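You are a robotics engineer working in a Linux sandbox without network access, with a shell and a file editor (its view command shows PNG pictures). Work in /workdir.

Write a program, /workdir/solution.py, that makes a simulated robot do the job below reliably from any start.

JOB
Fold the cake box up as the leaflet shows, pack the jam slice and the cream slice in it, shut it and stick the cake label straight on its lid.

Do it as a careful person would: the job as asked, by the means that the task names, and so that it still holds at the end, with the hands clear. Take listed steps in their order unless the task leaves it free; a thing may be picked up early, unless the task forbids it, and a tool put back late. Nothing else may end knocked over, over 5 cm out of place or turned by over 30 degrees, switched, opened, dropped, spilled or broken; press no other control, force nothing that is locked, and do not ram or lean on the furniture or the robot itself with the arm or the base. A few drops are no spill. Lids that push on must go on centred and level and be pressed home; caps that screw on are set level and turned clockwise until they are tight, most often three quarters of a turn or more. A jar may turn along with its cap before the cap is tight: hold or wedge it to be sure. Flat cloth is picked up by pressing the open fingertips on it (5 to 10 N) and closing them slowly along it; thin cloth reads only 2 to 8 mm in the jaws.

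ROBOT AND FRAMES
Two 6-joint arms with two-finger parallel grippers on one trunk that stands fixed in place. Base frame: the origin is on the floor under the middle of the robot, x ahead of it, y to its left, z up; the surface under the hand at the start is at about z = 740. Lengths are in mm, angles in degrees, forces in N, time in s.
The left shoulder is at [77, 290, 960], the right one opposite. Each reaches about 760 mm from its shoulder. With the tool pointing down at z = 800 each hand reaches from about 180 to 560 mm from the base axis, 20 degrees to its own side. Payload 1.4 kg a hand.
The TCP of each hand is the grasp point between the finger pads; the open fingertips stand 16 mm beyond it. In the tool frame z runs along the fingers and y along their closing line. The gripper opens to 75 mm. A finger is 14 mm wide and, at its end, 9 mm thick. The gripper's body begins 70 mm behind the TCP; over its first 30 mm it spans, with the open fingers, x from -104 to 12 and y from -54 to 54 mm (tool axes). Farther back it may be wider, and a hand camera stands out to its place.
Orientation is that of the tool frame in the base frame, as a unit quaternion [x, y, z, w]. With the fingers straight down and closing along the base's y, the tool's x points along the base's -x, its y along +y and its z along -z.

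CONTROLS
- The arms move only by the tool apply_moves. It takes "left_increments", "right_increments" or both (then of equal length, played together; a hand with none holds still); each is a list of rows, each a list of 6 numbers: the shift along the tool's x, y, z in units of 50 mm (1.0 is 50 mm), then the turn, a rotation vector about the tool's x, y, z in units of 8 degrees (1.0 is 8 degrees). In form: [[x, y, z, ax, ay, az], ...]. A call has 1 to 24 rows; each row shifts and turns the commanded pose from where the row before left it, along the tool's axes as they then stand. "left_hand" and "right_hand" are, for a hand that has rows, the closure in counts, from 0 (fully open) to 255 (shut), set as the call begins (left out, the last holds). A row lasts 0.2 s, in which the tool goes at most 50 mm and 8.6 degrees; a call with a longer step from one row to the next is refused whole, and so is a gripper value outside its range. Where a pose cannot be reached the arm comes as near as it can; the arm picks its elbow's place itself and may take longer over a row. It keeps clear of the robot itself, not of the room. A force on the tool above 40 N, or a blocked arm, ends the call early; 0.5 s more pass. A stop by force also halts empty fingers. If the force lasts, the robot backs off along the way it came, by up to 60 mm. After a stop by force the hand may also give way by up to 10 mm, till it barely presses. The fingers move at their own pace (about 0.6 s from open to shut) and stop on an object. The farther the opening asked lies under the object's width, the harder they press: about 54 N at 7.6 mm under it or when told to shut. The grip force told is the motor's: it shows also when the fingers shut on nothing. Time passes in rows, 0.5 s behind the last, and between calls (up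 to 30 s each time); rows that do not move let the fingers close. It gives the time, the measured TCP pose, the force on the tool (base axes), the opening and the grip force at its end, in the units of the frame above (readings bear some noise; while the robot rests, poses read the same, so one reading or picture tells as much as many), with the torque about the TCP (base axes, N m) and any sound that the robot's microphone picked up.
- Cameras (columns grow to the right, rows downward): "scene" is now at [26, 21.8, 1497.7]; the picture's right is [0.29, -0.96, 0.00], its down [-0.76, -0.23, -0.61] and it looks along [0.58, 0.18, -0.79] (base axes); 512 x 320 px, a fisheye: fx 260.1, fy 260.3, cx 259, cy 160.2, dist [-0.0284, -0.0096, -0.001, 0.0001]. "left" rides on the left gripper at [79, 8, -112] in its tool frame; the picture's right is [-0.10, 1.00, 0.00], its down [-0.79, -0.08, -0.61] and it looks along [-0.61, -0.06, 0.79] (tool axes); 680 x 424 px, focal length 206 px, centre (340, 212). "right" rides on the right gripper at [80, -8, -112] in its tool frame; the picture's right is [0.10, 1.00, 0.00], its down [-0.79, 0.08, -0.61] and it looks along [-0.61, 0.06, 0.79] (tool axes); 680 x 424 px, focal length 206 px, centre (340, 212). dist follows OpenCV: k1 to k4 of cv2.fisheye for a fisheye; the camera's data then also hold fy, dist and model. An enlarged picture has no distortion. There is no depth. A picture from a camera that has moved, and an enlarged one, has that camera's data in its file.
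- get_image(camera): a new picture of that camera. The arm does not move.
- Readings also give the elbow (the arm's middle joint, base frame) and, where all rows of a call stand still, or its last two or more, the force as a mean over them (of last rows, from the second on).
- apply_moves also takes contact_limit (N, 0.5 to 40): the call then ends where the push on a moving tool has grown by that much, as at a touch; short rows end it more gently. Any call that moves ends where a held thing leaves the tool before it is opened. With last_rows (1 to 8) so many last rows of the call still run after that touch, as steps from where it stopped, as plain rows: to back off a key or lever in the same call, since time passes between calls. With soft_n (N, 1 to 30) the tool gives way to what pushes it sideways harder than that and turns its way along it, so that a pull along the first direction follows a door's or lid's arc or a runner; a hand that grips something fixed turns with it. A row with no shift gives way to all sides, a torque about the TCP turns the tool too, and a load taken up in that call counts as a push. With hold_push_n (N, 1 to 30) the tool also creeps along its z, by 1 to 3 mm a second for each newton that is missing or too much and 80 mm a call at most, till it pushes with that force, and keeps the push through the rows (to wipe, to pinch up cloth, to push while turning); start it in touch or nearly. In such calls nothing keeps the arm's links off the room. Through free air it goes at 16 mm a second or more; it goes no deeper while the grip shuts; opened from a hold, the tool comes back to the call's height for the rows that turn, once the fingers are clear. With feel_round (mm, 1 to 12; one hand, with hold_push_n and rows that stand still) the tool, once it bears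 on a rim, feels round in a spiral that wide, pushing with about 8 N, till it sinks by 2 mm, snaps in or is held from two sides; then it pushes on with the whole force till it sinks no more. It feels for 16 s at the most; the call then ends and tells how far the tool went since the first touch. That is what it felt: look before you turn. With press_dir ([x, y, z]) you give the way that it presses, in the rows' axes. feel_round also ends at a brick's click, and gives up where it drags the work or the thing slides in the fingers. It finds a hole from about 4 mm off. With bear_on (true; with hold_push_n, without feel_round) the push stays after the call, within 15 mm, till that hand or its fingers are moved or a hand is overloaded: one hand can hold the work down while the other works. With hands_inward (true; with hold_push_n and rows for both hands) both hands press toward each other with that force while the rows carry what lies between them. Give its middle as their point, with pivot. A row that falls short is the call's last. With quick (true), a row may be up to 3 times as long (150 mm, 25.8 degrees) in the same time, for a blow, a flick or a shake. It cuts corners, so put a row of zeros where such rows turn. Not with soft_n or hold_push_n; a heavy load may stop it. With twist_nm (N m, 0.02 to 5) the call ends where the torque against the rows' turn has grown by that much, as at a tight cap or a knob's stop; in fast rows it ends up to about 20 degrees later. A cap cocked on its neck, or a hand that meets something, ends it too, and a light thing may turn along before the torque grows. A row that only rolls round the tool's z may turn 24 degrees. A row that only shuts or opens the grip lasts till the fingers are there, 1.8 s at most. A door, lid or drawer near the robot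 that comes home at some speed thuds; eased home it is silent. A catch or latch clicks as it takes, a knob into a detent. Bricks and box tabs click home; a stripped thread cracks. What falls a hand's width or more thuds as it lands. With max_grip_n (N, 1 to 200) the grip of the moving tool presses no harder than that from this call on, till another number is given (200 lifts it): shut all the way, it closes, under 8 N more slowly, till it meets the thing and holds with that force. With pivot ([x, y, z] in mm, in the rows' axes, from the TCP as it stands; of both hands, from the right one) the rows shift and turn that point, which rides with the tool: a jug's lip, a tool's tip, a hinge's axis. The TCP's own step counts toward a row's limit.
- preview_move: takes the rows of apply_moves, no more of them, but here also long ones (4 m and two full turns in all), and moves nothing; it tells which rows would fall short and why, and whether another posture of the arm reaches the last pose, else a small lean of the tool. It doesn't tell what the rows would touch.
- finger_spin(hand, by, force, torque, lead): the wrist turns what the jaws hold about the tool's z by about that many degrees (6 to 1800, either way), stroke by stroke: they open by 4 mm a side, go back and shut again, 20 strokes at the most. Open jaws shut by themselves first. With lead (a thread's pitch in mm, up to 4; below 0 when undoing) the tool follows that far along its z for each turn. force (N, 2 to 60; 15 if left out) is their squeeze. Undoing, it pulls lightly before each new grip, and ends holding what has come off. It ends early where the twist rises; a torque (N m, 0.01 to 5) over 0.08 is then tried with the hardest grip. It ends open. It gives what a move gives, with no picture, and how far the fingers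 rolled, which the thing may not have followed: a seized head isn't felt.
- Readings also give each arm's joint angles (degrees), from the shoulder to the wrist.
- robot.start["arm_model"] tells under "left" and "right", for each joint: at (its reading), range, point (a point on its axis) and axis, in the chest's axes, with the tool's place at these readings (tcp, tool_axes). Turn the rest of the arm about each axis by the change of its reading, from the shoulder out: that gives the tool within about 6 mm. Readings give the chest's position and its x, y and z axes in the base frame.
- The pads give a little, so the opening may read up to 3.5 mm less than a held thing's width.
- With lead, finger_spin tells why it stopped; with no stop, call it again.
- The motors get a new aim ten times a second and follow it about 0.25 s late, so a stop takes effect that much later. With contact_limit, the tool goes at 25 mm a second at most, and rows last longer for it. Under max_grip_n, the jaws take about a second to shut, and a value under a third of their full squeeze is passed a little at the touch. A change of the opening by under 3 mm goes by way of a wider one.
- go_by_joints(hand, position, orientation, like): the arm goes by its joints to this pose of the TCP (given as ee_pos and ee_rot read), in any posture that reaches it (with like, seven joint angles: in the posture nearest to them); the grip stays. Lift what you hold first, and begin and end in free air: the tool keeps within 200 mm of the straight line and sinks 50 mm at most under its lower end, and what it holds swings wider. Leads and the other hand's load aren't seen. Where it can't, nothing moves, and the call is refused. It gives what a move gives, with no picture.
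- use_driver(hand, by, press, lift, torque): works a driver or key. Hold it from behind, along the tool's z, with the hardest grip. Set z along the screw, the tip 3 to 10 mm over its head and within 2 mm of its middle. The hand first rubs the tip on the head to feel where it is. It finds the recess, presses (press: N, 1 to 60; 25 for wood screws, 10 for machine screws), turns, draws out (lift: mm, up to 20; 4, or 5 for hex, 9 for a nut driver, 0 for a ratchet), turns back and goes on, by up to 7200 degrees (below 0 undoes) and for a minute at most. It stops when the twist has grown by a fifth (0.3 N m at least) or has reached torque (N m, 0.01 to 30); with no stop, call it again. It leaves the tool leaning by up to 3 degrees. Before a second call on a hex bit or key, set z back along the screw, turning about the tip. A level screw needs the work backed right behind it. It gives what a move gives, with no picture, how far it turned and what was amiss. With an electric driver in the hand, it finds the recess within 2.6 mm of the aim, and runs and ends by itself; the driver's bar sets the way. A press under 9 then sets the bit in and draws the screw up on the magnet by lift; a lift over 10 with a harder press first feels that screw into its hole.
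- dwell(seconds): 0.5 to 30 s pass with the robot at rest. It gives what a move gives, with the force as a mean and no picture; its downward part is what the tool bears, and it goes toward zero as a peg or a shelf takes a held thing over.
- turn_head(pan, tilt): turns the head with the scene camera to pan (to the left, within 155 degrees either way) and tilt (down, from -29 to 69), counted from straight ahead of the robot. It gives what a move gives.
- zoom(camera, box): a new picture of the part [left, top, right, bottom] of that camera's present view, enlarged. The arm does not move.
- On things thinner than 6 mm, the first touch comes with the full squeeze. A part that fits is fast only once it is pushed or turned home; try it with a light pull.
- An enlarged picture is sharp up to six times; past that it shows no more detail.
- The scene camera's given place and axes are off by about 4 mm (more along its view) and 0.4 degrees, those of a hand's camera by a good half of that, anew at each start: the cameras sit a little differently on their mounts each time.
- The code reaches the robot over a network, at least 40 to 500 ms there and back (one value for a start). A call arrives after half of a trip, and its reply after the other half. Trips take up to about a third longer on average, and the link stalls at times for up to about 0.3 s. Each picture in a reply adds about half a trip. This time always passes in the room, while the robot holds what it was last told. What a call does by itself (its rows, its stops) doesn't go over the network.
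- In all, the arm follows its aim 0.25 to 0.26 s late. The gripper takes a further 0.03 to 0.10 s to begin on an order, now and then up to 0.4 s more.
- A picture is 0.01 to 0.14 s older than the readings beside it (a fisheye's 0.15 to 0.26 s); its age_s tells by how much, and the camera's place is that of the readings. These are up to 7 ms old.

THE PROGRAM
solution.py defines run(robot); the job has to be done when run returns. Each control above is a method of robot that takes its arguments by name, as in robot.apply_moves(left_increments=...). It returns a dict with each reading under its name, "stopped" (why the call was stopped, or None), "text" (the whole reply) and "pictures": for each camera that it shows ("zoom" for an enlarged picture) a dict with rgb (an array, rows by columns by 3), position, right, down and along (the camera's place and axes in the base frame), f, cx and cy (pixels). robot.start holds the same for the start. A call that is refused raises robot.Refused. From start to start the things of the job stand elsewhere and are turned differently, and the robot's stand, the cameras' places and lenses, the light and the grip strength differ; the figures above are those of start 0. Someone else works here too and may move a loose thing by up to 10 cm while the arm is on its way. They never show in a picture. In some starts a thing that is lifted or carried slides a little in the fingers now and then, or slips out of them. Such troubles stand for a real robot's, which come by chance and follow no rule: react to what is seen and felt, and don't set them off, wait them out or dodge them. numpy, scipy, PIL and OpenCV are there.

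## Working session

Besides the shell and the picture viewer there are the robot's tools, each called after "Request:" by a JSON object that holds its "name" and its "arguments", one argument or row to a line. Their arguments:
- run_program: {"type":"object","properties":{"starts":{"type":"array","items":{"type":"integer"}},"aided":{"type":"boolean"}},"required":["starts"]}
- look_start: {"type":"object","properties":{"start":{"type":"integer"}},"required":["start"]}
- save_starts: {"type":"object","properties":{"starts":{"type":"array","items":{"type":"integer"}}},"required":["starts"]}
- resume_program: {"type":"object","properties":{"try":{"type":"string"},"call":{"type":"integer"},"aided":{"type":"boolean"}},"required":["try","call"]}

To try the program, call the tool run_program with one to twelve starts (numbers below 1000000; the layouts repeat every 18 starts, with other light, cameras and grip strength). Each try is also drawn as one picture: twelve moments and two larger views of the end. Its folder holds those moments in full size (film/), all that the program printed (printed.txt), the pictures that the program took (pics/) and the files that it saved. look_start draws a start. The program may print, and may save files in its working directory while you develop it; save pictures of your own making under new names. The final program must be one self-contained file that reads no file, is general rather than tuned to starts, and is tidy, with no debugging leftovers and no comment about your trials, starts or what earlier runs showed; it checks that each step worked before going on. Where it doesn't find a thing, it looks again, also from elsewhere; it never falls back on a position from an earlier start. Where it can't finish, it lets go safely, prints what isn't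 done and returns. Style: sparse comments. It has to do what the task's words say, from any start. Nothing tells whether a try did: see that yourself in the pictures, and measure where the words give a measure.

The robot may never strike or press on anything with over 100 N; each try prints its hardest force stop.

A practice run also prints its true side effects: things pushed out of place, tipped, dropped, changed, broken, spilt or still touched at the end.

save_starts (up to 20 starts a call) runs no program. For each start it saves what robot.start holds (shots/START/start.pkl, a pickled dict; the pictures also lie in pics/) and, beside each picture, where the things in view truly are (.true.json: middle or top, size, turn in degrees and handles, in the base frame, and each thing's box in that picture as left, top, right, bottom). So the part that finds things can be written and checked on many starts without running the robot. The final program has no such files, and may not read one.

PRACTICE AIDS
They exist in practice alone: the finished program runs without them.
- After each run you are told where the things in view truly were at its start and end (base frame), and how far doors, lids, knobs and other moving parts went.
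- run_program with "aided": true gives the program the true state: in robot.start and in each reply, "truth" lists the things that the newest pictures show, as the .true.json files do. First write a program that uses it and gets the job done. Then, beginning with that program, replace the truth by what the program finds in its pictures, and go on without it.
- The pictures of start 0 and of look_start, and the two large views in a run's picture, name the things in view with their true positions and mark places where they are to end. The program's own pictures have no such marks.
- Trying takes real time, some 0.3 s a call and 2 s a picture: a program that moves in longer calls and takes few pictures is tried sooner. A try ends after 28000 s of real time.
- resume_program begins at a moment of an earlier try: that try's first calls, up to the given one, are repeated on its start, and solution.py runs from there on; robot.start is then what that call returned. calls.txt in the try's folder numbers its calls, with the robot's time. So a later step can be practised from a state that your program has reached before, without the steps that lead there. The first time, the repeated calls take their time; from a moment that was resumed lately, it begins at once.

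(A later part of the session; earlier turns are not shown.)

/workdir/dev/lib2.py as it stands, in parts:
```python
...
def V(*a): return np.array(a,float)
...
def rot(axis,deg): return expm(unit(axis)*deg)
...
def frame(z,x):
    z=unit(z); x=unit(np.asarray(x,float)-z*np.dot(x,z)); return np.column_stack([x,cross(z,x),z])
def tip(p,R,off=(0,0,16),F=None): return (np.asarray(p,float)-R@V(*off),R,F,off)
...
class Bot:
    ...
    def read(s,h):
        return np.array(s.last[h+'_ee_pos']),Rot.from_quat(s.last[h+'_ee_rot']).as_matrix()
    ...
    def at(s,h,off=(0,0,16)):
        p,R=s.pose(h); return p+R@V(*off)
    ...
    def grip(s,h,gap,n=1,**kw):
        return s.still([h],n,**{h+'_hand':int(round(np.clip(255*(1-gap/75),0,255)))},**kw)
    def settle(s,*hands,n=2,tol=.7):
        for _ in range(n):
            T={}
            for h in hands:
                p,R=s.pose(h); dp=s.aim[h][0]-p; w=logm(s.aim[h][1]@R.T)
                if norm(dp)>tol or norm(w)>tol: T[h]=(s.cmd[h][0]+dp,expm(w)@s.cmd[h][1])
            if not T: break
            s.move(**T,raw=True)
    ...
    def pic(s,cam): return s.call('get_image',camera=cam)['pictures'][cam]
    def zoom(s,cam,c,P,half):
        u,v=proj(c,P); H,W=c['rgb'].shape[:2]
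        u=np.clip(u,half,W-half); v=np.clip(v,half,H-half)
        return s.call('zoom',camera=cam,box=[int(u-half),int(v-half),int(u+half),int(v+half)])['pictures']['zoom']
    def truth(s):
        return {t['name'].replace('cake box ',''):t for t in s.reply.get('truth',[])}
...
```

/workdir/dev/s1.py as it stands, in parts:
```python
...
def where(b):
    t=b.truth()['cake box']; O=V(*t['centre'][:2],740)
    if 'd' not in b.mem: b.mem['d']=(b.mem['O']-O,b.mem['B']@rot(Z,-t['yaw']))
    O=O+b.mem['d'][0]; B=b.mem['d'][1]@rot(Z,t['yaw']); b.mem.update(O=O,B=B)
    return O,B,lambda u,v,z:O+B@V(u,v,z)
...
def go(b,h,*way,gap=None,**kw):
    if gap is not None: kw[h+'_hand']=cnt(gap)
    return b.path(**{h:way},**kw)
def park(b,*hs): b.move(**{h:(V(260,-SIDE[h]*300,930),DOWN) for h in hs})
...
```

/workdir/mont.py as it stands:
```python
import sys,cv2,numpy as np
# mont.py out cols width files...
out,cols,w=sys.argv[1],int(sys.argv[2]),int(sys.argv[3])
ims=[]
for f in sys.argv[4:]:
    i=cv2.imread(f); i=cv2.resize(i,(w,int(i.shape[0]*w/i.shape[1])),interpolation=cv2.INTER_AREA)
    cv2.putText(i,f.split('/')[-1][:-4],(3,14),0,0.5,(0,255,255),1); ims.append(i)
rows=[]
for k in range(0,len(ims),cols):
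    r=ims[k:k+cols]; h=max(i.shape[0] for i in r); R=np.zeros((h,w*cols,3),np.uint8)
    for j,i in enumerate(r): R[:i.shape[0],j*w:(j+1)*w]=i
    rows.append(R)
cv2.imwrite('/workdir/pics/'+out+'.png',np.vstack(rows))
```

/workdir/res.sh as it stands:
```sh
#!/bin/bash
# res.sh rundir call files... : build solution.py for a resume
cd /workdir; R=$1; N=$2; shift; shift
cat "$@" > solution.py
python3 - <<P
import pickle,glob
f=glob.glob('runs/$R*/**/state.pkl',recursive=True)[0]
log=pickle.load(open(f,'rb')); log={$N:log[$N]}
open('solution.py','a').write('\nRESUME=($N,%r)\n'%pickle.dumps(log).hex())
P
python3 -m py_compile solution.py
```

Request:
{"name": "resume_program", "arguments": {
  "try": "035_start3",
  "call": 26,
  "aided": true
}}

```text
start 3: the program ran to its end; ended at 59 s after 24 calls; force stops 0; side effects: bx label is still touched; picture: runs/065_start3/film.png
truly, at the start (base frame, mm): cake box middle [407.0, -41.0, 741.0], turned -89.0 degrees; jam slice middle [354.0, 199.0, 753.0], turned -63.0 degrees; cake box inside top [411.0, -41.0, 742.0], turned -89.0 degrees; cream slice middle [621.0, 228.0, 753.0], turned -139.0 degrees; cake label middle [468.0, -371.0, 815.0], turned -108.0 degrees; cake box right front ear middle [339.0, -145.0, 741.0], turned to -0.0 degrees (shut 90.0, open 0.0); cake box left front ear middle [335.0, 61.0, 741.0], turned to -0.0 degrees (shut 90.0, open 0.0); cake box right outer wall middle [409.0, -153.0, 741.0], turned to -0.0 degrees (shut 90.0, open 0.0); cake box right wall top middle [409.0, -181.0, 741.0], turned to -0.0 degrees (shut 90.0, open 0.0); cake box front wall middle [335.0, -42.0, 741.0], turned to 0.0 degrees (shut 90.0, open 0.0); cake box right inner wall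 middle [410.0, -209.0, 741.0], turned to -0.0 degrees (shut 90.0, open 0.0); cake box left outer wall middle [405.0, 71.0, 741.0], turned to -0.0 degrees (shut 90.0, open 0.0); cake box left wall top middle [405.0, 99.0, 741.0], turned to -0.0 degrees (shut 90.0, open 0.0); cake box left inner wall middle [404.0, 127.0, 741.0], turned to -0.0 degrees (shut 90.0, open 0.0); cake box right back ear middle [479.0, -143.0, 741.0], turned to 0.0 degrees (shut 90.0, open 0.0); cake box left back ear middle [475.0, 63.0, 741.0], turned to 0.0 degrees (shut 90.0, open 0.0)
truly, at the end (base frame, mm): cake box middle [407.0, -41.0, 741.0], turned -89.0 degrees; jam slice middle [354.0, 199.0, 753.0], turned -63.0 degrees; cake box inside top [411.0, -41.0, 742.0], turned -89.0 degrees; cream slice middle [621.0, 228.0, 753.0], turned -139.0 degrees; cake label middle [470.0, -373.0, 877.0], turned -109.0 degrees; label feeder middle [513.0, -386.0, 777.0], turned -108.0 degrees; cake box right inner wall middle [410.0, -209.0, 741.0], turned to -0.0 degrees (shut 90.0, open 0.0); cake box right wall top middle [409.0, -181.0, 741.0], turned to -0.0 degrees (shut 90.0, open 0.0); cake box right outer wall middle [409.0, -153.0, 741.0], turned to -0.0 degrees (shut 90.0, open 0.0); cake box right back ear middle [479.0, -143.0, 741.0], turned to 0.0 degrees (shut 90.0, open 0.0); cake box right front ear middle [339.0, -145.0, 741.0], turned to -0.0 degrees (shut 90.0, open 0.0); cake box right lid wing middle [553.0, -135.0, 741.0], turned to 0.0 degrees (shut 90.0, open 0.0); cake box left inner wall middle [404.0, 127.0, 741.0], turned to -0.0 degrees (shut 90.0, open 0.0); cake box back wall middle [479.0, -40.0, 741.0], turned to -0.0 degrees (shut 90.0, open 0.0); cake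 box left wall top middle [405.0, 99.0, 741.0], turned to -0.0 degrees (shut 90.0, open 0.0); cake box left front ear middle [335.0, 61.0, 741.0], turned to -0.0 degrees (shut 90.0, open 0.0)
truly, parts that move: cake box right front ear turns from 90 (shut) to 0 (open) degrees: -0 at the start, -0 to -0 on the way, -0 at the end; cake box left front ear turns from 90 (shut) to 0 (open) degrees: -0 at the start, -0 to -0 on the way, -0 at the end; cake box right outer wall turns from 90 (shut) to 0 (open) degrees: -0 at the start, -0 to -0 on the way, -0 at the end; cake box right wall top turns from 90 (shut) to 0 (open) degrees: -0 at the start, -0 to -0 on the way, -0 at the end; cake box front wall turns from 90 (shut) to 0 (open) degrees: 0 at the start, 0 to 0 on the way, 0 at the end; cake box right inner wall turns from 90 (shut) to 0 (open) degrees: -0 at the start, -0 to -0 on the way, -0 at the end; cake box left outer wall turns from 90 (shut) to 0 (open) degrees: -0 at the start, -0 to -0 on the way, -0 at the end; cake box left wall top turns from 90 (shut) to 0 (open) degrees: -0 at the start, -0 to -0 on the way, -0 at the end
29 front 63.8 0.0 [ 397.  -347.5  824.1] {'centre': [468.0, -371.0, 815.0], 'size': [48.0, 70.0, 0.0], 'yaw': -108.0, 'tilt': 0, 'foot_top_z': [815.0, 816.0]}
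36 at 63.8 0.1 [ 445.7 -361.9  809.4] {'centre': [468.0, -371.0, 815.0], 'size': [48.0, 70.0, 0.0], 'yaw': -108.0, 'tilt': 0, 'foot_top_z': [815.0, 816.0]}
39 46 45.2 0.1 [ 444.9 -361.5  806.4] {'centre': [468.0, -372.0, 818.0], 'size': [48.0, 70.0, 0.0], 'yaw': -108.0, 'tilt': 12, 'foot_top_z': [814.0, 823.0]}
42 40 40.1 0.1 [ 445.  -361.3  806.1] {'centre': [470.0, -373.0, 823.0], 'size': [48.0, 70.0, 0.0], 'yaw': -109.0, 'tilt': 12, 'foot_top_z': [816.0, 831.0]}
45 up 40.1 0.0 [ 444.9 -361.2  818. ] {'centre': [470.0, -373.0, 835.0], 'size': [48.0, 70.0, 0.0], 'yaw': -109.0, 'tilt': 13, 'foot_top_z': [827.0, 842.0]}
48 up50 40.1 0.3 [ 444.4 -360.6  860. ] {'centre': [470.0, -373.0, 877.0], 'size': [48.0, 70.0, 0.0], 'yaw': -109.0, 'tilt': 13, 'foot_top_z': [869.0, 884.0]}
```

```bash
cd /workdir; ls runs/065_start3/pics | grep png | head -20; python3 mont.py m 4 400 $(ls runs/065_start3/pics/*zoom*.png)
```

```text
033_scene.png
035_right.png
036_zoom.png
043_right.png
044_zoom.png
046_right.png
047_zoom.png
050_right.png
051_zoom.png
053_right.png
054_zoom.png
056_right.png
057_zoom.png
058_scene.png
059_zoom.png
```

View /workdir/pics/m.png

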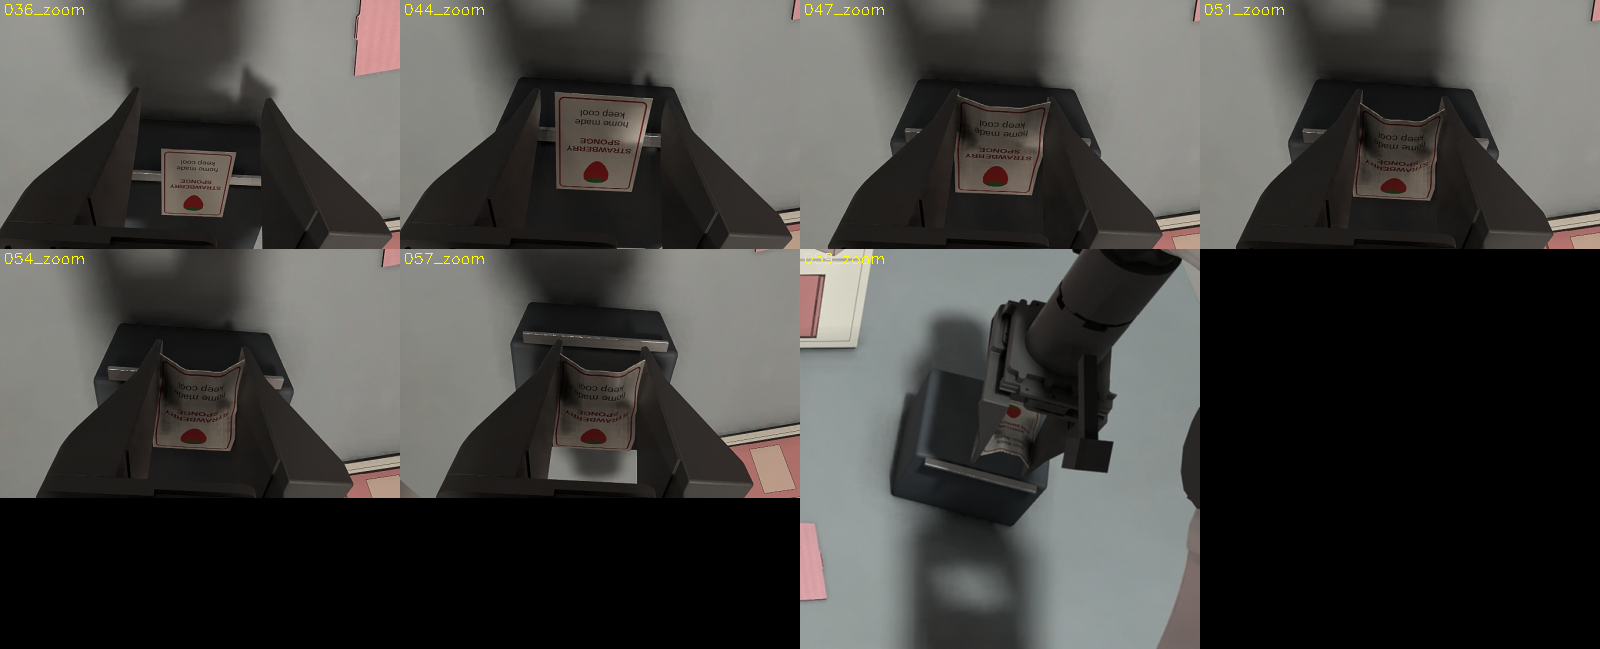

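```bash
cd /workdir
cat > dev/e41.py <<'E'
def main(b):
    O,B,W=where(b); h='right'; t=b.truth()['cake label']; P=V(*t['centre'])+b.mem['d'][0]; L=rot(Z,t['yaw']); A,F=L[:,0],L[:,1]; R=frame(-Z,-F)
    def look(tag):
        c=b.pic(h); t=b.truth().get('cake label'); z=b.zoom(h,c,b.read(h)[0]+b.read(h)[1]@V(-15,0,16),90); print(b.n,tag,b.last[h+'_finger_gap'],b.last[h+'_gripper_force'],b.at(h),t and {k:v for k,v in t.items() if k not in('name','box')})
    go(b,h,tip(P-F*20+Z*50,R),tip(P-F*20+Z*20,R),gap=62); b.settle(h); go(b,h,10,tip(P-F*20-Z*3,R)); b.settle(h); look('at')
    b.grip(h,42,2,max_grip_n=3); go(b,h,8,tip(P-F*20+Z*8,R),25,tip(P-F*20+Z*40,R)); look('up')
    R2=frame(-Z,-B[:,1]); Q=W(22,-20,1.5); print(Q,W(22,0,0))
    go(b,h,35,tip(Q+Z*110,R2),tip(Q+Z*25,R2)); b.settle(h); look('over'); go(b,h,8,tip(Q,R2),tip(Q,R2,F=-Z*3)); look('down')
    b.grip(h,48,2,max_grip_n=200); b.grip(h,58,2); look('open'); go(b,h,10,tip(Q+Z*30,R2)); look('off')
    Q=W(22,0,1.5); go(b,h,tip(Q+Z*20,R2),gap=12,hold=2); go(b,h,8,tip(Q,R2),tip(Q,R2,F=-Z*8),hold=2);go(b,h,15,tip(Q+Z*25,R2)); look('pressed')
    park(b,h); c=b.pic('scene'); b.zoom('scene',c,Q,45)
E
./res.sh 035 26 dev/lib2.py dev/card.py dev/s1.py dev/s2.py dev/e41.py
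```

```text
(no output)
```

Request:
{"name": "resume_program", "arguments": {
  "try": "035_start3",
  "call": 26,
  "aided": true
}}

```text
start 3: the program ran to its end; ended at 68 s after 35 calls; force stops 0; side effects: none; picture: runs/066_start3/film.png
truly, at the start (base frame, mm): cake box middle [407.0, -41.0, 741.0], turned -89.0 degrees; jam slice middle [354.0, 199.0, 753.0], turned -63.0 degrees; cake box inside top [411.0, -41.0, 742.0], turned -89.0 degrees; cream slice middle [621.0, 228.0, 753.0], turned -139.0 degrees; cake label middle [468.0, -371.0, 815.0], turned -108.0 degrees; cake box right front ear middle [339.0, -145.0, 741.0], turned to -0.0 degrees (shut 90.0, open 0.0); cake box left front ear middle [335.0, 61.0, 741.0], turned to -0.0 degrees (shut 90.0, open 0.0); cake box right outer wall middle [409.0, -153.0, 741.0], turned to -0.0 degrees (shut 90.0, open 0.0); cake box right wall top middle [409.0, -181.0, 741.0], turned to -0.0 degrees (shut 90.0, open 0.0); cake box front wall middle [335.0, -42.0, 741.0], turned to 0.0 degrees (shut 90.0, open 0.0); cake box right inner wall middle [410.0, -209.0, 741.0], turned to -0.0 degrees (shut 90.0, open 0.0); cake box left outer wall middle [405.0, 71.0, 741.0], turned to -0.0 degrees (shut 90.0, open 0.0); cake box left wall top middle [405.0, 99.0, 741.0], turned to -0.0 degrees (shut 90.0, open 0.0); cake box left inner wall middle [404.0, 127.0, 741.0], turned to -0.0 degrees (shut 90.0, open 0.0); cake box right back ear middle [479.0, -143.0, 741.0], turned to 0.0 degrees (shut 90.0, open 0.0); cake box left back ear middle [475.0, 63.0, 741.0], turned to 0.0 degrees (shut 90.0, open 0.0)
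truly, at the end (base frame, mm): cake box middle [407.0, -41.0, 741.0], turned -89.0 degrees; jam slice middle [354.0, 199.0, 753.0], turned -63.0 degrees; cake box inside top [411.0, -41.0, 742.0], turned -89.0 degrees; cream slice middle [621.0, 228.0, 753.0], turned -139.0 degrees; cake label middle [468.0, -371.0, 815.0], turned -108.0 degrees; cake box right front ear middle [339.0, -145.0, 741.0], turned to 0.0 degrees (shut 90.0, open 0.0); cake box right inner wall middle [410.0, -209.0, 741.0], turned to -0.0 degrees (shut 90.0, open 0.0); cake box right wall top middle [409.0, -181.0, 741.0], turned to -0.0 degrees (shut 90.0, open 0.0); cake box right outer wall middle [409.0, -153.0, 741.0], turned to 0.0 degrees (shut 90.0, open 0.0); label feeder middle [513.0, -386.0, 777.0], turned -108.0 degrees; cake box right back ear middle [479.0, -143.0, 741.0], turned to 0.0 degrees (shut 90.0, open 0.0); cake box front wall middle [335.0, -42.0, 741.0], turned to 0.0 degrees (shut 90.0, open 0.0); cake box left inner wall middle [404.0, 127.0, 741.0], turned to -0.0 degrees (shut 90.0, open 0.0); cake box left wall top middle [405.0, 99.0, 741.0], turned to -0.0 degrees (shut 90.0, open 0.0); cake box left front ear middle [335.0, 61.0, 741.0], turned to 0.0 degrees (shut 90.0, open 0.0); cake box left outer wall middle [405.0, 71.0, 741.0], turned to 0.0 degrees (shut 90.0, open 0.0)
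truly, parts that move: cake box right front ear turns from 90 (shut) to 0 (open) degrees: -0 at the start, -0 to -0 on the way, 0 at the end; cake box left front ear turns from 90 (shut) to 0 (open) degrees: -0 at the start, -0 to -0 on the way, 0 at the end; cake box right outer wall turns from 90 (shut) to 0 (open) degrees: -0 at the start, -0 to -0 on the way, 0 at the end; cake box right wall top turns from 90 (shut) to 0 (open) degrees: -0 at the start, -0 to -0 on the way, -0 at the end; cake box front wall turns from 90 (shut) to 0 (open) degrees: 0 at the start, 0 to 0 on the way, 0 at the end; cake box right inner wall turns from 90 (shut) to 0 (open) degrees: -0 at the start, -0 to -0 on the way, -0 at the end; cake box left outer wall turns from 90 (shut) to 0 (open) degrees: -0 at the start, -0 to -0 on the way, 0 at the end; cake box left wall top turns from 90 (shut) to 0 (open) degrees: -0 at the start, -0 to -0 on the way, -0 at the end
33 at 61.8 0.1 [ 449.1 -363.2  812.2] {'centre': [468.0, -371.0, 815.0], 'size': [48.0, 70.0, 0.0], 'yaw': -108.0, 'tilt': 0, 'foot_top_z': [815.0, 816.0]}
  [35] ['stopped in row 4 (right hand): the held thing left the tool; the commanded pose is now the measured one']
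38 up 42.5 0.0 [ 450.6 -363.5  851. ] {'centre': [468.0, -371.0, 815.0], 'size': [48.0, 70.0, 0.0], 'yaw': -108.0, 'tilt': 0, 'foot_top_z': [815.0, 816.0]}
[388.2 -62.4 741.5] [408.2 -61.8 740. ]
43 over 42.5 0.0 [385.4 -63.1 763.7] {'centre': [468.0, -371.0, 815.0], 'size': [48.0, 70.0, 0.0], 'yaw': -108.0, 'tilt': 0, 'foot_top_z': [815.0, 816.0]}
46 down 42.5 0.1 [386.4 -62.8 742.3] {'centre': [468.0, -371.0, 815.0], 'size': [48.0, 70.0, 0.0], 'yaw': -108.0, 'tilt': 0, 'foot_top_z': [815.0, 816.0]}
50 open 57.7 0.0 [387.5 -62.9 742.5] {'centre': [468.0, -371.0, 815.0], 'size': [48.0, 70.0, 0.0], 'yaw': -108.0, 'tilt': 0, 'foot_top_z': [815.0, 816.0]}
53 off 57.7 0.2 [387.4 -62.6 767.4] {'centre': [468.0, -371.0, 815.0], 'size': [48.0, 70.0, 0.0], 'yaw': -108.0, 'tilt': 0, 'foot_top_z': [815.0, 816.0]}
58 pressed 12.2 0.1 [403.7 -62.2 761.3] {'centre': [468.0, -371.0, 815.0], 'size': [48.0, 70.0, 0.0], 'yaw': -108.0, 'tilt': 0, 'foot_top_z': [815.0, 816.0]}
```

```bash
cd /workdir; python3 mont.py m 4 400 $(ls runs/066_start3/pics/*zoom*.png)
```

```text
(no output)
```

View /workdir/pics/m.png

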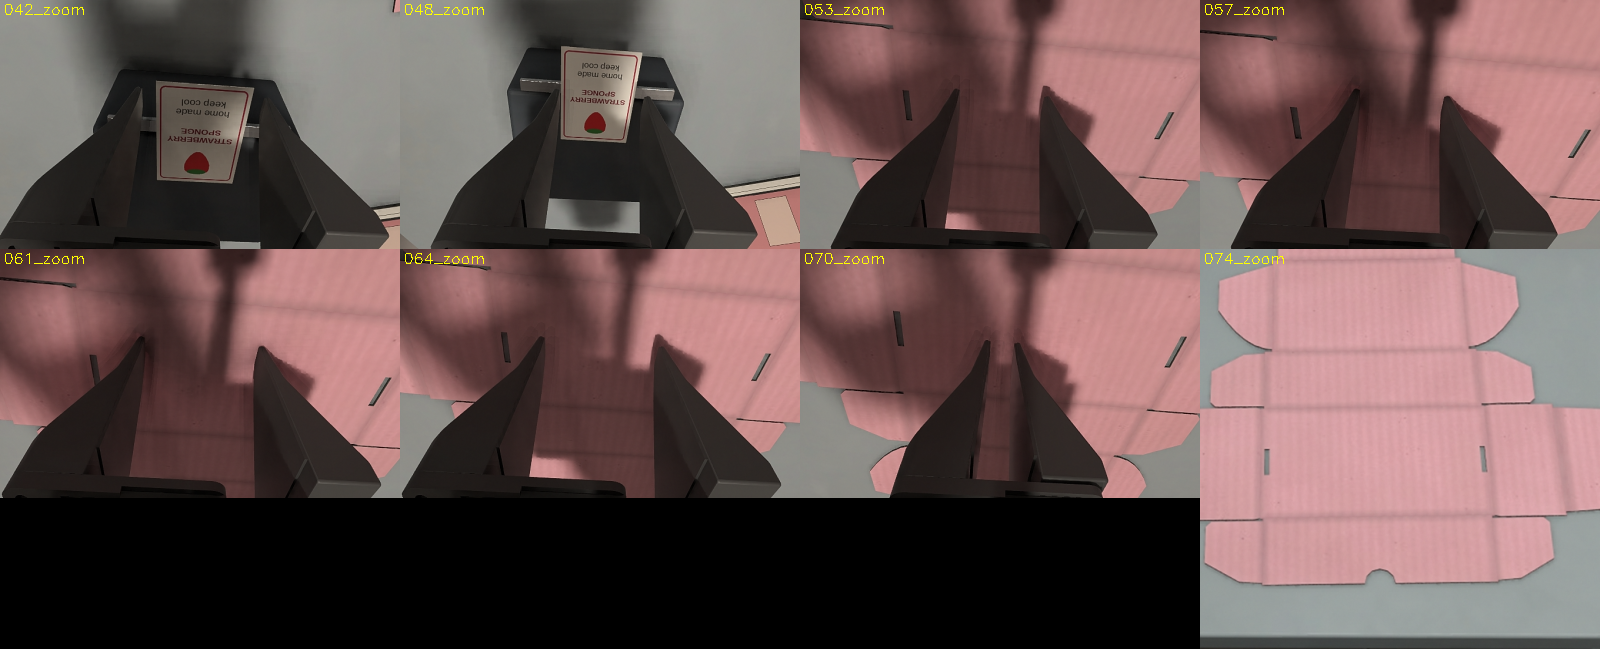

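```bash
cd /workdir; sed -i 's/P-F\*20/P-F*24/g; s/P-F\*24-Z\*3,/P-F*24-Z*7,/; s/b.grip(h,42,2/b.grip(h,40,3/; s/W(22,-20,1.5)/W(22,-24,1.5)/' dev/e41.py; ./res.sh 035 26 dev/lib2.py dev/card.py dev/s1.py dev/s2.py dev/e41.py
```

```text
(no output)
```

Request:
{"name": "resume_program", "arguments": {
  "try": "035_start3",
  "call": 26,
  "aided": true
}}

```text
start 3: the program ran to its end; ended at 68 s after 36 calls; force stops 0; side effects: none; picture: runs/067_start3/film.png
truly, at the start (base frame, mm): cake box middle [407.0, -41.0, 741.0], turned -89.0 degrees; jam slice middle [354.0, 199.0, 753.0], turned -63.0 degrees; cake box inside top [411.0, -41.0, 742.0], turned -89.0 degrees; cream slice middle [621.0, 228.0, 753.0], turned -139.0 degrees; cake label middle [468.0, -371.0, 815.0], turned -108.0 degrees; cake box right front ear middle [339.0, -145.0, 741.0], turned to -0.0 degrees (shut 90.0, open 0.0); cake box left front ear middle [335.0, 61.0, 741.0], turned to -0.0 degrees (shut 90.0, open 0.0); cake box right outer wall middle [409.0, -153.0, 741.0], turned to -0.0 degrees (shut 90.0, open 0.0); cake box right wall top middle [409.0, -181.0, 741.0], turned to -0.0 degrees (shut 90.0, open 0.0); cake box front wall middle [335.0, -42.0, 741.0], turned to 0.0 degrees (shut 90.0, open 0.0); cake box right inner wall middle [410.0, -209.0, 741.0], turned to -0.0 degrees (shut 90.0, open 0.0); cake box left outer wall middle [405.0, 71.0, 741.0], turned to -0.0 degrees (shut 90.0, open 0.0); cake box left wall top middle [405.0, 99.0, 741.0], turned to -0.0 degrees (shut 90.0, open 0.0); cake box left inner wall middle [404.0, 127.0, 741.0], turned to -0.0 degrees (shut 90.0, open 0.0); cake box right back ear middle [479.0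, -143.0, 741.0], turned to 0.0 degrees (shut 90.0, open 0.0); cake box left back ear middle [475.0, 63.0, 741.0], turned to 0.0 degrees (shut 90.0, open 0.0)
truly, at the end (base frame, mm): cake box middle [407.0, -39.0, 741.0], turned -89.0 degrees; jam slice middle [354.0, 199.0, 753.0], turned -63.0 degrees; cake box inside top [411.0, -39.0, 742.0], turned -89.0 degrees; cream slice middle [621.0, 228.0, 753.0], turned -139.0 degrees; cake label middle [468.0, -371.0, 815.0], turned -108.0 degrees; cake box right front ear middle [338.0, -144.0, 741.0], turned to 0.0 degrees (shut 90.0, open 0.0); cake box right inner wall middle [410.0, -207.0, 741.0], turned to -0.0 degrees (shut 90.0, open 0.0); cake box right wall top middle [409.0, -180.0, 741.0], turned to -0.0 degrees (shut 90.0, open 0.0); cake box right outer wall middle [409.0, -151.0, 741.0], turned to 0.0 degrees (shut 90.0, open 0.0); label feeder middle [513.0, -386.0, 777.0], turned -108.0 degrees; cake box right back ear middle [479.0, -141.0, 741.0], turned to 0.0 degrees (shut 90.0, open 0.0); cake box front wall middle [335.0, -41.0, 741.0], turned to 0.0 degrees (shut 90.0, open 0.0); cake box left inner wall middle [404.0, 128.0, 741.0], turned to -0.0 degrees (shut 90.0, open 0.0); cake box left wall top middle [405.0, 101.0, 741.0], turned to -0.0 degrees (shut 90.0, open 0.0); cake box left front ear middle [335.0, 62.0, 741.0], turned to 0.0 degrees (shut 90.0, open 0.0); cake box left outer wall middle [405.0, 72.0, 741.0], turned to 0.0 degrees (shut 90.0, open 0.0)
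truly, parts that move: cake box right front ear turns from 90 (shut) to 0 (open) degrees: -0 at the start, -0 to -0 on the way, 0 at the end; cake box left front ear turns from 90 (shut) to 0 (open) degrees: -0 at the start, -0 to -0 on the way, 0 at the end; cake box right outer wall turns from 90 (shut) to 0 (open) degrees: -0 at the start, -0 to -0 on the way, 0 at the end; cake box right wall top turns from 90 (shut) to 0 (open) degrees: -0 at the start, -0 to -0 on the way, -0 at the end; cake box front wall turns from 90 (shut) to 0 (open) degrees: 0 at the start, 0 to 0 on the way, 0 at the end; cake box right inner wall turns from 90 (shut) to 0 (open) degrees: -0 at the start, -0 to -0 on the way, -0 at the end; cake box left outer wall turns from 90 (shut) to 0 (open) degrees: -0 at the start, -0 to -0 on the way, 0 at the end; cake box left wall top turns from 90 (shut) to 0 (open) degrees: -0 at the start, -0 to -0 on the way, -0 at the end
34 at 61.8 0.2 [ 446.3 -362.9  808. ] {'centre': [468.0, -371.0, 815.0], 'size': [48.0, 70.0, 0.0], 'yaw': -108.0, 'tilt': 0, 'foot_top_z': [815.0, 816.0]}
  [36] ['stopped in row 4 (right hand): the held thing left the tool; the commanded pose is now the measured one']
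39 up 40.0 0.0 [ 446.3 -361.   849.6] {'centre': [468.0, -371.0, 815.0], 'size': [48.0, 70.0, 0.0], 'yaw': -108.0, 'tilt': 0, 'foot_top_z': [815.0, 816.0]}
[384.2 -62.5 741.5] [408.2 -61.8 740. ]
44 over 40.0 0.1 [383.6 -62.8 764.2] {'centre': [468.0, -371.0, 815.0], 'size': [48.0, 70.0, 0.0], 'yaw': -108.0, 'tilt': 0, 'foot_top_z': [815.0, 816.0]}
47 down 40.0 0.1 [386.8 -64.1 742.1] {'centre': [468.0, -371.0, 815.0], 'size': [48.0, 70.0, 0.0], 'yaw': -108.0, 'tilt': 0, 'foot_top_z': [815.0, 816.0]}
51 open 57.9 0.0 [387.  -64.3 742.3] {'centre': [468.0, -371.0, 815.0], 'size': [48.0, 70.0, 0.0], 'yaw': -108.0, 'tilt': 0, 'foot_top_z': [815.0, 816.0]}
54 off 58.0 0.1 [383.8 -66.  765.9] {'centre': [468.0, -371.0, 815.0], 'size': [48.0, 70.0, 0.0], 'yaw': -108.0, 'tilt': 0, 'foot_top_z': [815.0, 816.0]}
59 pressed 12.4 0.0 [407.  -64.7 758.9] {'centre': [468.0, -371.0, 815.0], 'size': [48.0, 70.0, 0.0], 'yaw': -108.0, 'tilt': 0, 'foot_top_z': [815.0, 816.0]}
```

```bash
cd /workdir; python3 mont.py m 4 400 $(ls runs/067_start3/pics/*zoom*.png)
```

```text
(no output)
```

View /workdir/pics/m.png

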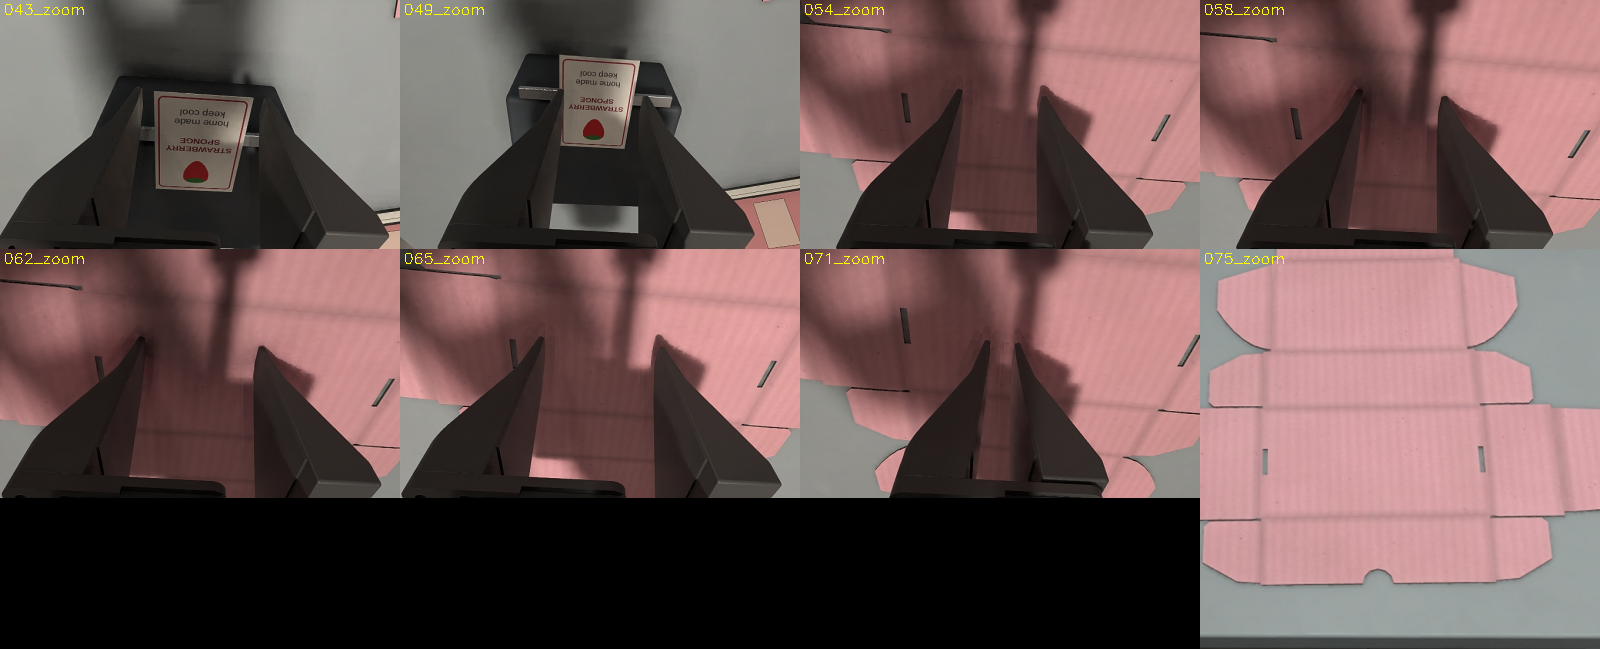

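```bash
cd /workdir; cat > dev/e41.py <<'E'
def main(b):
    O,B,W=where(b); h='right'; t=b.truth()['cake label']; P=V(*t['centre'])+b.mem['d'][0]; L=rot(Z,t['yaw']); A,F=L[:,0],L[:,1]; R=frame(-Z,-F)
    def look(tag,pic=True):
        if pic: c=b.pic(h)
        t=b.truth().get('cake label')
        if pic: b.zoom(h,c,b.read(h)[0]+b.read(h)[1]@V(-15,0,16),70)
        print(b.n,tag,b.last[h+'_finger_gap'],L.T@(b.at(h)-P),t and [t[k] for k in('centre','yaw','tilt','foot_top_z')])
    go(b,h,tip(P-F*24+Z*50,R),tip(P-F*24+Z*20,R),gap=62); b.settle(h)
    for f,d,sink,lean in((24,7,0,0),(24,6,4,0),(18,4,3,0),(24,6,-3,0),(30,7,4,0),(24,6,0,15)):
        Rl=rot(A,lean)@R; go(b,h,tip(P-F*f+Z*12,Rl),10,tip(P-F*f-Z*d,Rl)); b.settle(h)
        b.grip(h,49,1,max_grip_n=200); go(b,h,2,tip(P-F*f-Z*(d+sink),Rl),gap=43,hold=2); look((f,d,sink,lean),False); b.grip(h,37,2); look('  37'); b.grip(h,62,2); look('  open',False)
    Rl=R; go(b,h,tip(P-F*24+Z*12,Rl),10,tip(P-F*24-Z*6,Rl)); b.settle(h); b.grip(h,49,1); go(b,h,2,tip(P-F*24-Z*10,Rl),gap=43,hold=2); b.grip(h,38,2)
    go(b,h,8,tip(P-F*24+Z*8,R),25,tip(P-F*24+Z*40,R)); look('up')
    R2=frame(-Z,-B[:,1]); Q=W(22,-24,1.5)
    go(b,h,35,tip(Q+Z*110,R2),tip(Q+Z*25,R2)); b.settle(h); go(b,h,8,tip(Q,R2),tip(Q,R2,F=-Z*3)); look('down')
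    b.grip(h,48,2,max_grip_n=200); b.grip(h,58,2); look('open'); go(b,h,10,tip(Q+Z*30,R2)); look('off')
    Q=W(22,0,1.5); go(b,h,tip(Q+Z*20,R2),gap=12,hold=2); go(b,h,8,tip(Q,R2),tip(Q,R2,F=-Z*8),hold=2);go(b,h,15,tip(Q+Z*25,R2)); look('pressed')
    park(b,h); c=b.pic('scene'); b.zoom('scene',c,Q,45)
E
./res.sh 035 26 dev/lib2.py dev/card.py dev/s1.py dev/s2.py dev/e41.py
```

```text
(no output)
```

Request:
{"name": "resume_program", "arguments": {
  "try": "035_start3",
  "call": 26,
  "aided": true
}}

```text
start 3: the program ran to its end; ended at 115 s after 88 calls; force stops 0; side effects: none; picture: runs/068_start3/film.png
truly, at the start (base frame, mm): cake box middle [407.0, -41.0, 741.0], turned -89.0 degrees; jam slice middle [354.0, 199.0, 753.0], turned -63.0 degrees; cake box inside top [411.0, -41.0, 742.0], turned -89.0 degrees; cream slice middle [621.0, 228.0, 753.0], turned -139.0 degrees; cake label middle [468.0, -371.0, 815.0], turned -108.0 degrees; cake box right front ear middle [339.0, -145.0, 741.0], turned to -0.0 degrees (shut 90.0, open 0.0); cake box left front ear middle [335.0, 61.0, 741.0], turned to -0.0 degrees (shut 90.0, open 0.0); cake box right outer wall middle [409.0, -153.0, 741.0], turned to -0.0 degrees (shut 90.0, open 0.0); cake box right wall top middle [409.0, -181.0, 741.0], turned to -0.0 degrees (shut 90.0, open 0.0); cake box front wall middle [335.0, -42.0, 741.0], turned to 0.0 degrees (shut 90.0, open 0.0); cake box right inner wall middle [410.0, -209.0, 741.0], turned to -0.0 degrees (shut 90.0, open 0.0); cake box left outer wall middle [405.0, 71.0, 741.0], turned to -0.0 degrees (shut 90.0, open 0.0); cake box left wall top middle [405.0, 99.0, 741.0], turned to -0.0 degrees (shut 90.0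, open 0.0); cake box left inner wall middle [404.0, 127.0, 741.0], turned to -0.0 degrees (shut 90.0, open 0.0); cake box right back ear middle [479.0, -143.0, 741.0], turned to 0.0 degrees (shut 90.0, open 0.0); cake box left back ear middle [475.0, 63.0, 741.0], turned to 0.0 degrees (shut 90.0, open 0.0)
truly, at the end (base frame, mm): cake box middle [406.0, -42.0, 741.0], turned -89.0 degrees; jam slice middle [354.0, 199.0, 753.0], turned -63.0 degrees; cake box inside top [410.0, -42.0, 742.0], turned -89.0 degrees; cream slice middle [621.0, 228.0, 753.0], turned -139.0 degrees; cake label middle [408.0, -66.0, 742.0], turned -89.0 degrees; cake box right front ear middle [338.0, -146.0, 741.0], turned to 0.1 degrees (shut 90.0, open 0.0); cake box right inner wall middle [409.0, -210.0, 741.0], turned to -0.0 degrees (shut 90.0, open 0.0); cake box right wall top middle [409.0, -182.0, 741.0], turned to -0.0 degrees (shut 90.0, open 0.0); cake box right outer wall middle [408.0, -154.0, 741.0], turned to 0.1 degrees (shut 90.0, open 0.0); label feeder middle [513.0, -386.0, 777.0], turned -108.0 degrees; cake box front wall middle [335.0, -43.0, 741.0], turned to 0.1 degrees (shut 90.0, open 0.0); cake box right back ear middle [479.0, -143.0, 741.0], turned to 0.1 degrees (shut 90.0, open 0.0); cake box left inner wall middle [403.0, 126.0, 741.0], turned to -0.0 degrees (shut 90.0, open 0.0); cake box left wall top middle [404.0, 99.0, 741.0], turned to -0.0 degrees (shut 90.0, open 0.0); cake box left front ear middle [334.0, 60.0, 741.0], turned to 0.0 degrees (shut 90.0, open 0.0); cake box left outer wall middle [404.0, 70.0, 741.0], turned to 0.1 degrees (shut 90.0, open 0.0)
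truly, parts that move: cake box right front ear turns from 90 (shut) to 0 (open) degrees: -0 at the start, -0 to 0.1 on the way, 0.1 at the end; cake box left front ear turns from 90 (shut) to 0 (open) degrees: -0 at the start, -0 to -0 on the way, 0 at the end; cake box right outer wall turns from 90 (shut) to 0 (open) degrees: -0 at the start, -0 to 0.1 on the way, 0.1 at the end; cake box right wall top turns from 90 (shut) to 0 (open) degrees: -0 at the start, -0 to -0 on the way, -0 at the end; cake box front wall turns from 90 (shut) to 0 (open) degrees: 0 at the start, 0 to 0.1 on the way, 0.1 at the end; cake box right inner wall turns from 90 (shut) to 0 (open) degrees: -0 at the start, -0 to -0 on the way, -0 at the end; cake box left outer wall turns from 90 (shut) to 0 (open) degrees: -0 at the start, -0 to 0.1 on the way, 0.1 at the end; cake box left wall top turns from 90 (shut) to 0 (open) degrees: -0 at the start, -0 to -0 on the way, -0 at the end
  [34] ['stopped in row 4 (right hand): the held thing left the tool; the commanded pose is now the measured one']
35 (24, 7, 0, 0) 42.6 [ -1.  -25.4  -6.4] [[468.0, -372.0, 826.0], -108.0, 11, [819.0, 832.0]]
38   37 36.7 [ -0.9 -24.7  -6.3] [[470.0, -374.0, 830.0], -108.0, 9, [822.0, 838.0]]
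39   open 61.7 [ -0.9 -24.6  -6.3] [[469.0, -371.0, 816.0], -108.0, 0, [815.0, 816.0]]
44 (24, 6, 4, 0) 42.7 [ -0.5 -25.4  -9. ] [[469.0, -373.0, 820.0], -109.0, 9, [815.0, 825.0]]
47   37 36.8 [ -0.6 -26.2  -9.7] [[470.0, -375.0, 823.0], -109.0, 7, [816.0, 830.0]]
48   open 62.0 [ -0.7 -26.3  -9.7] [[469.0, -372.0, 815.0], -109.0, 0, [814.0, 816.0]]
53 (18, 4, 3, 0) 42.6 [ -1.  -17.6  -6.3] [[469.0, -373.0, 820.0], -108.0, 9, [815.0, 825.0]]
56   37 36.9 [ -0.  -19.2  -7.9] [[469.0, -374.0, 821.0], -108.0, 6, [814.0, 829.0]]
57   open 61.8 [ -0.  -19.2  -7.9] [[468.0, -372.0, 815.0], -107.0, 1, [814.0, 816.0]]
62 (24, 6, -3, 0) 42.6 [ -0.4 -25.5  -6.1] [[467.0, -372.0, 823.0], -108.0, 15, [815.0, 831.0]]
65   37 37.2 [ -0.2 -26.3  -4.7] [[468.0, -374.0, 829.0], -108.0, 11, [820.0, 838.0]]
66   open 61.9 [ -0.3 -25.8  -4.7] [[468.0, -371.0, 816.0], -108.0, 1, [814.0, 817.0]]
71 (30, 7, 4, 0) 43.1 [  0.1 -30.5  -9.7] [[466.0, -373.0, 819.0], -108.0, 9, [814.0, 824.0]]
74   37 36.9 [ -0.3 -30.9  -9.6] [[468.0, -374.0, 824.0], -108.0, 6, [817.0, 832.0]]
75   open 62.1 [ -0.1 -30.6  -9.7] [[466.0, -371.0, 815.0], -108.0, 1, [814.0, 816.0]]
80 (24, 6, 0, 15) 43.1 [  0.9 -24.2  -7.1] [[467.0, -373.0, 820.0], -108.0, 16, [812.0, 828.0]]
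83   37 37.0 [  0.9 -25.8  -6.9] [[467.0, -374.0, 822.0], -108.0, 19, [811.0, 833.0]]
84   open 61.8 [  0.7 -25.9  -7.2] [[466.0, -371.0, 815.0], -108.0, 1, [814.0, 816.0]]
93 up 37.9 [ -0.4 -27.3  35.5] [[467.0, -373.0, 871.0], -109.0, 11, [862.0, 879.0]]
99 down 37.9 [-265.7 -177.9  -72.9] [[411.0, -66.0, 764.0], -90.0, 9, [756.0, 772.0]]
103 open 57.8 [-265.7 -177.7  -72.6] [[408.0, -65.0, 743.0], -89.0, 2, [742.0, 744.0]]
106 off 57.8 [-265.5 -177.9  -48. ] [[408.0, -65.0, 743.0], -89.0, 2, [742.0, 744.0]]
111 pressed 12.4 [-274.6 -155.9  -50.9] [[408.0, -66.0, 742.0], -89.0, 0, [742.0, 743.0]]
```

```bash
cd /workdir; python3 mont.py m 4 400 $(ls runs/068_start3/pics/*zoom*.png)
```

```text
(no output)
```

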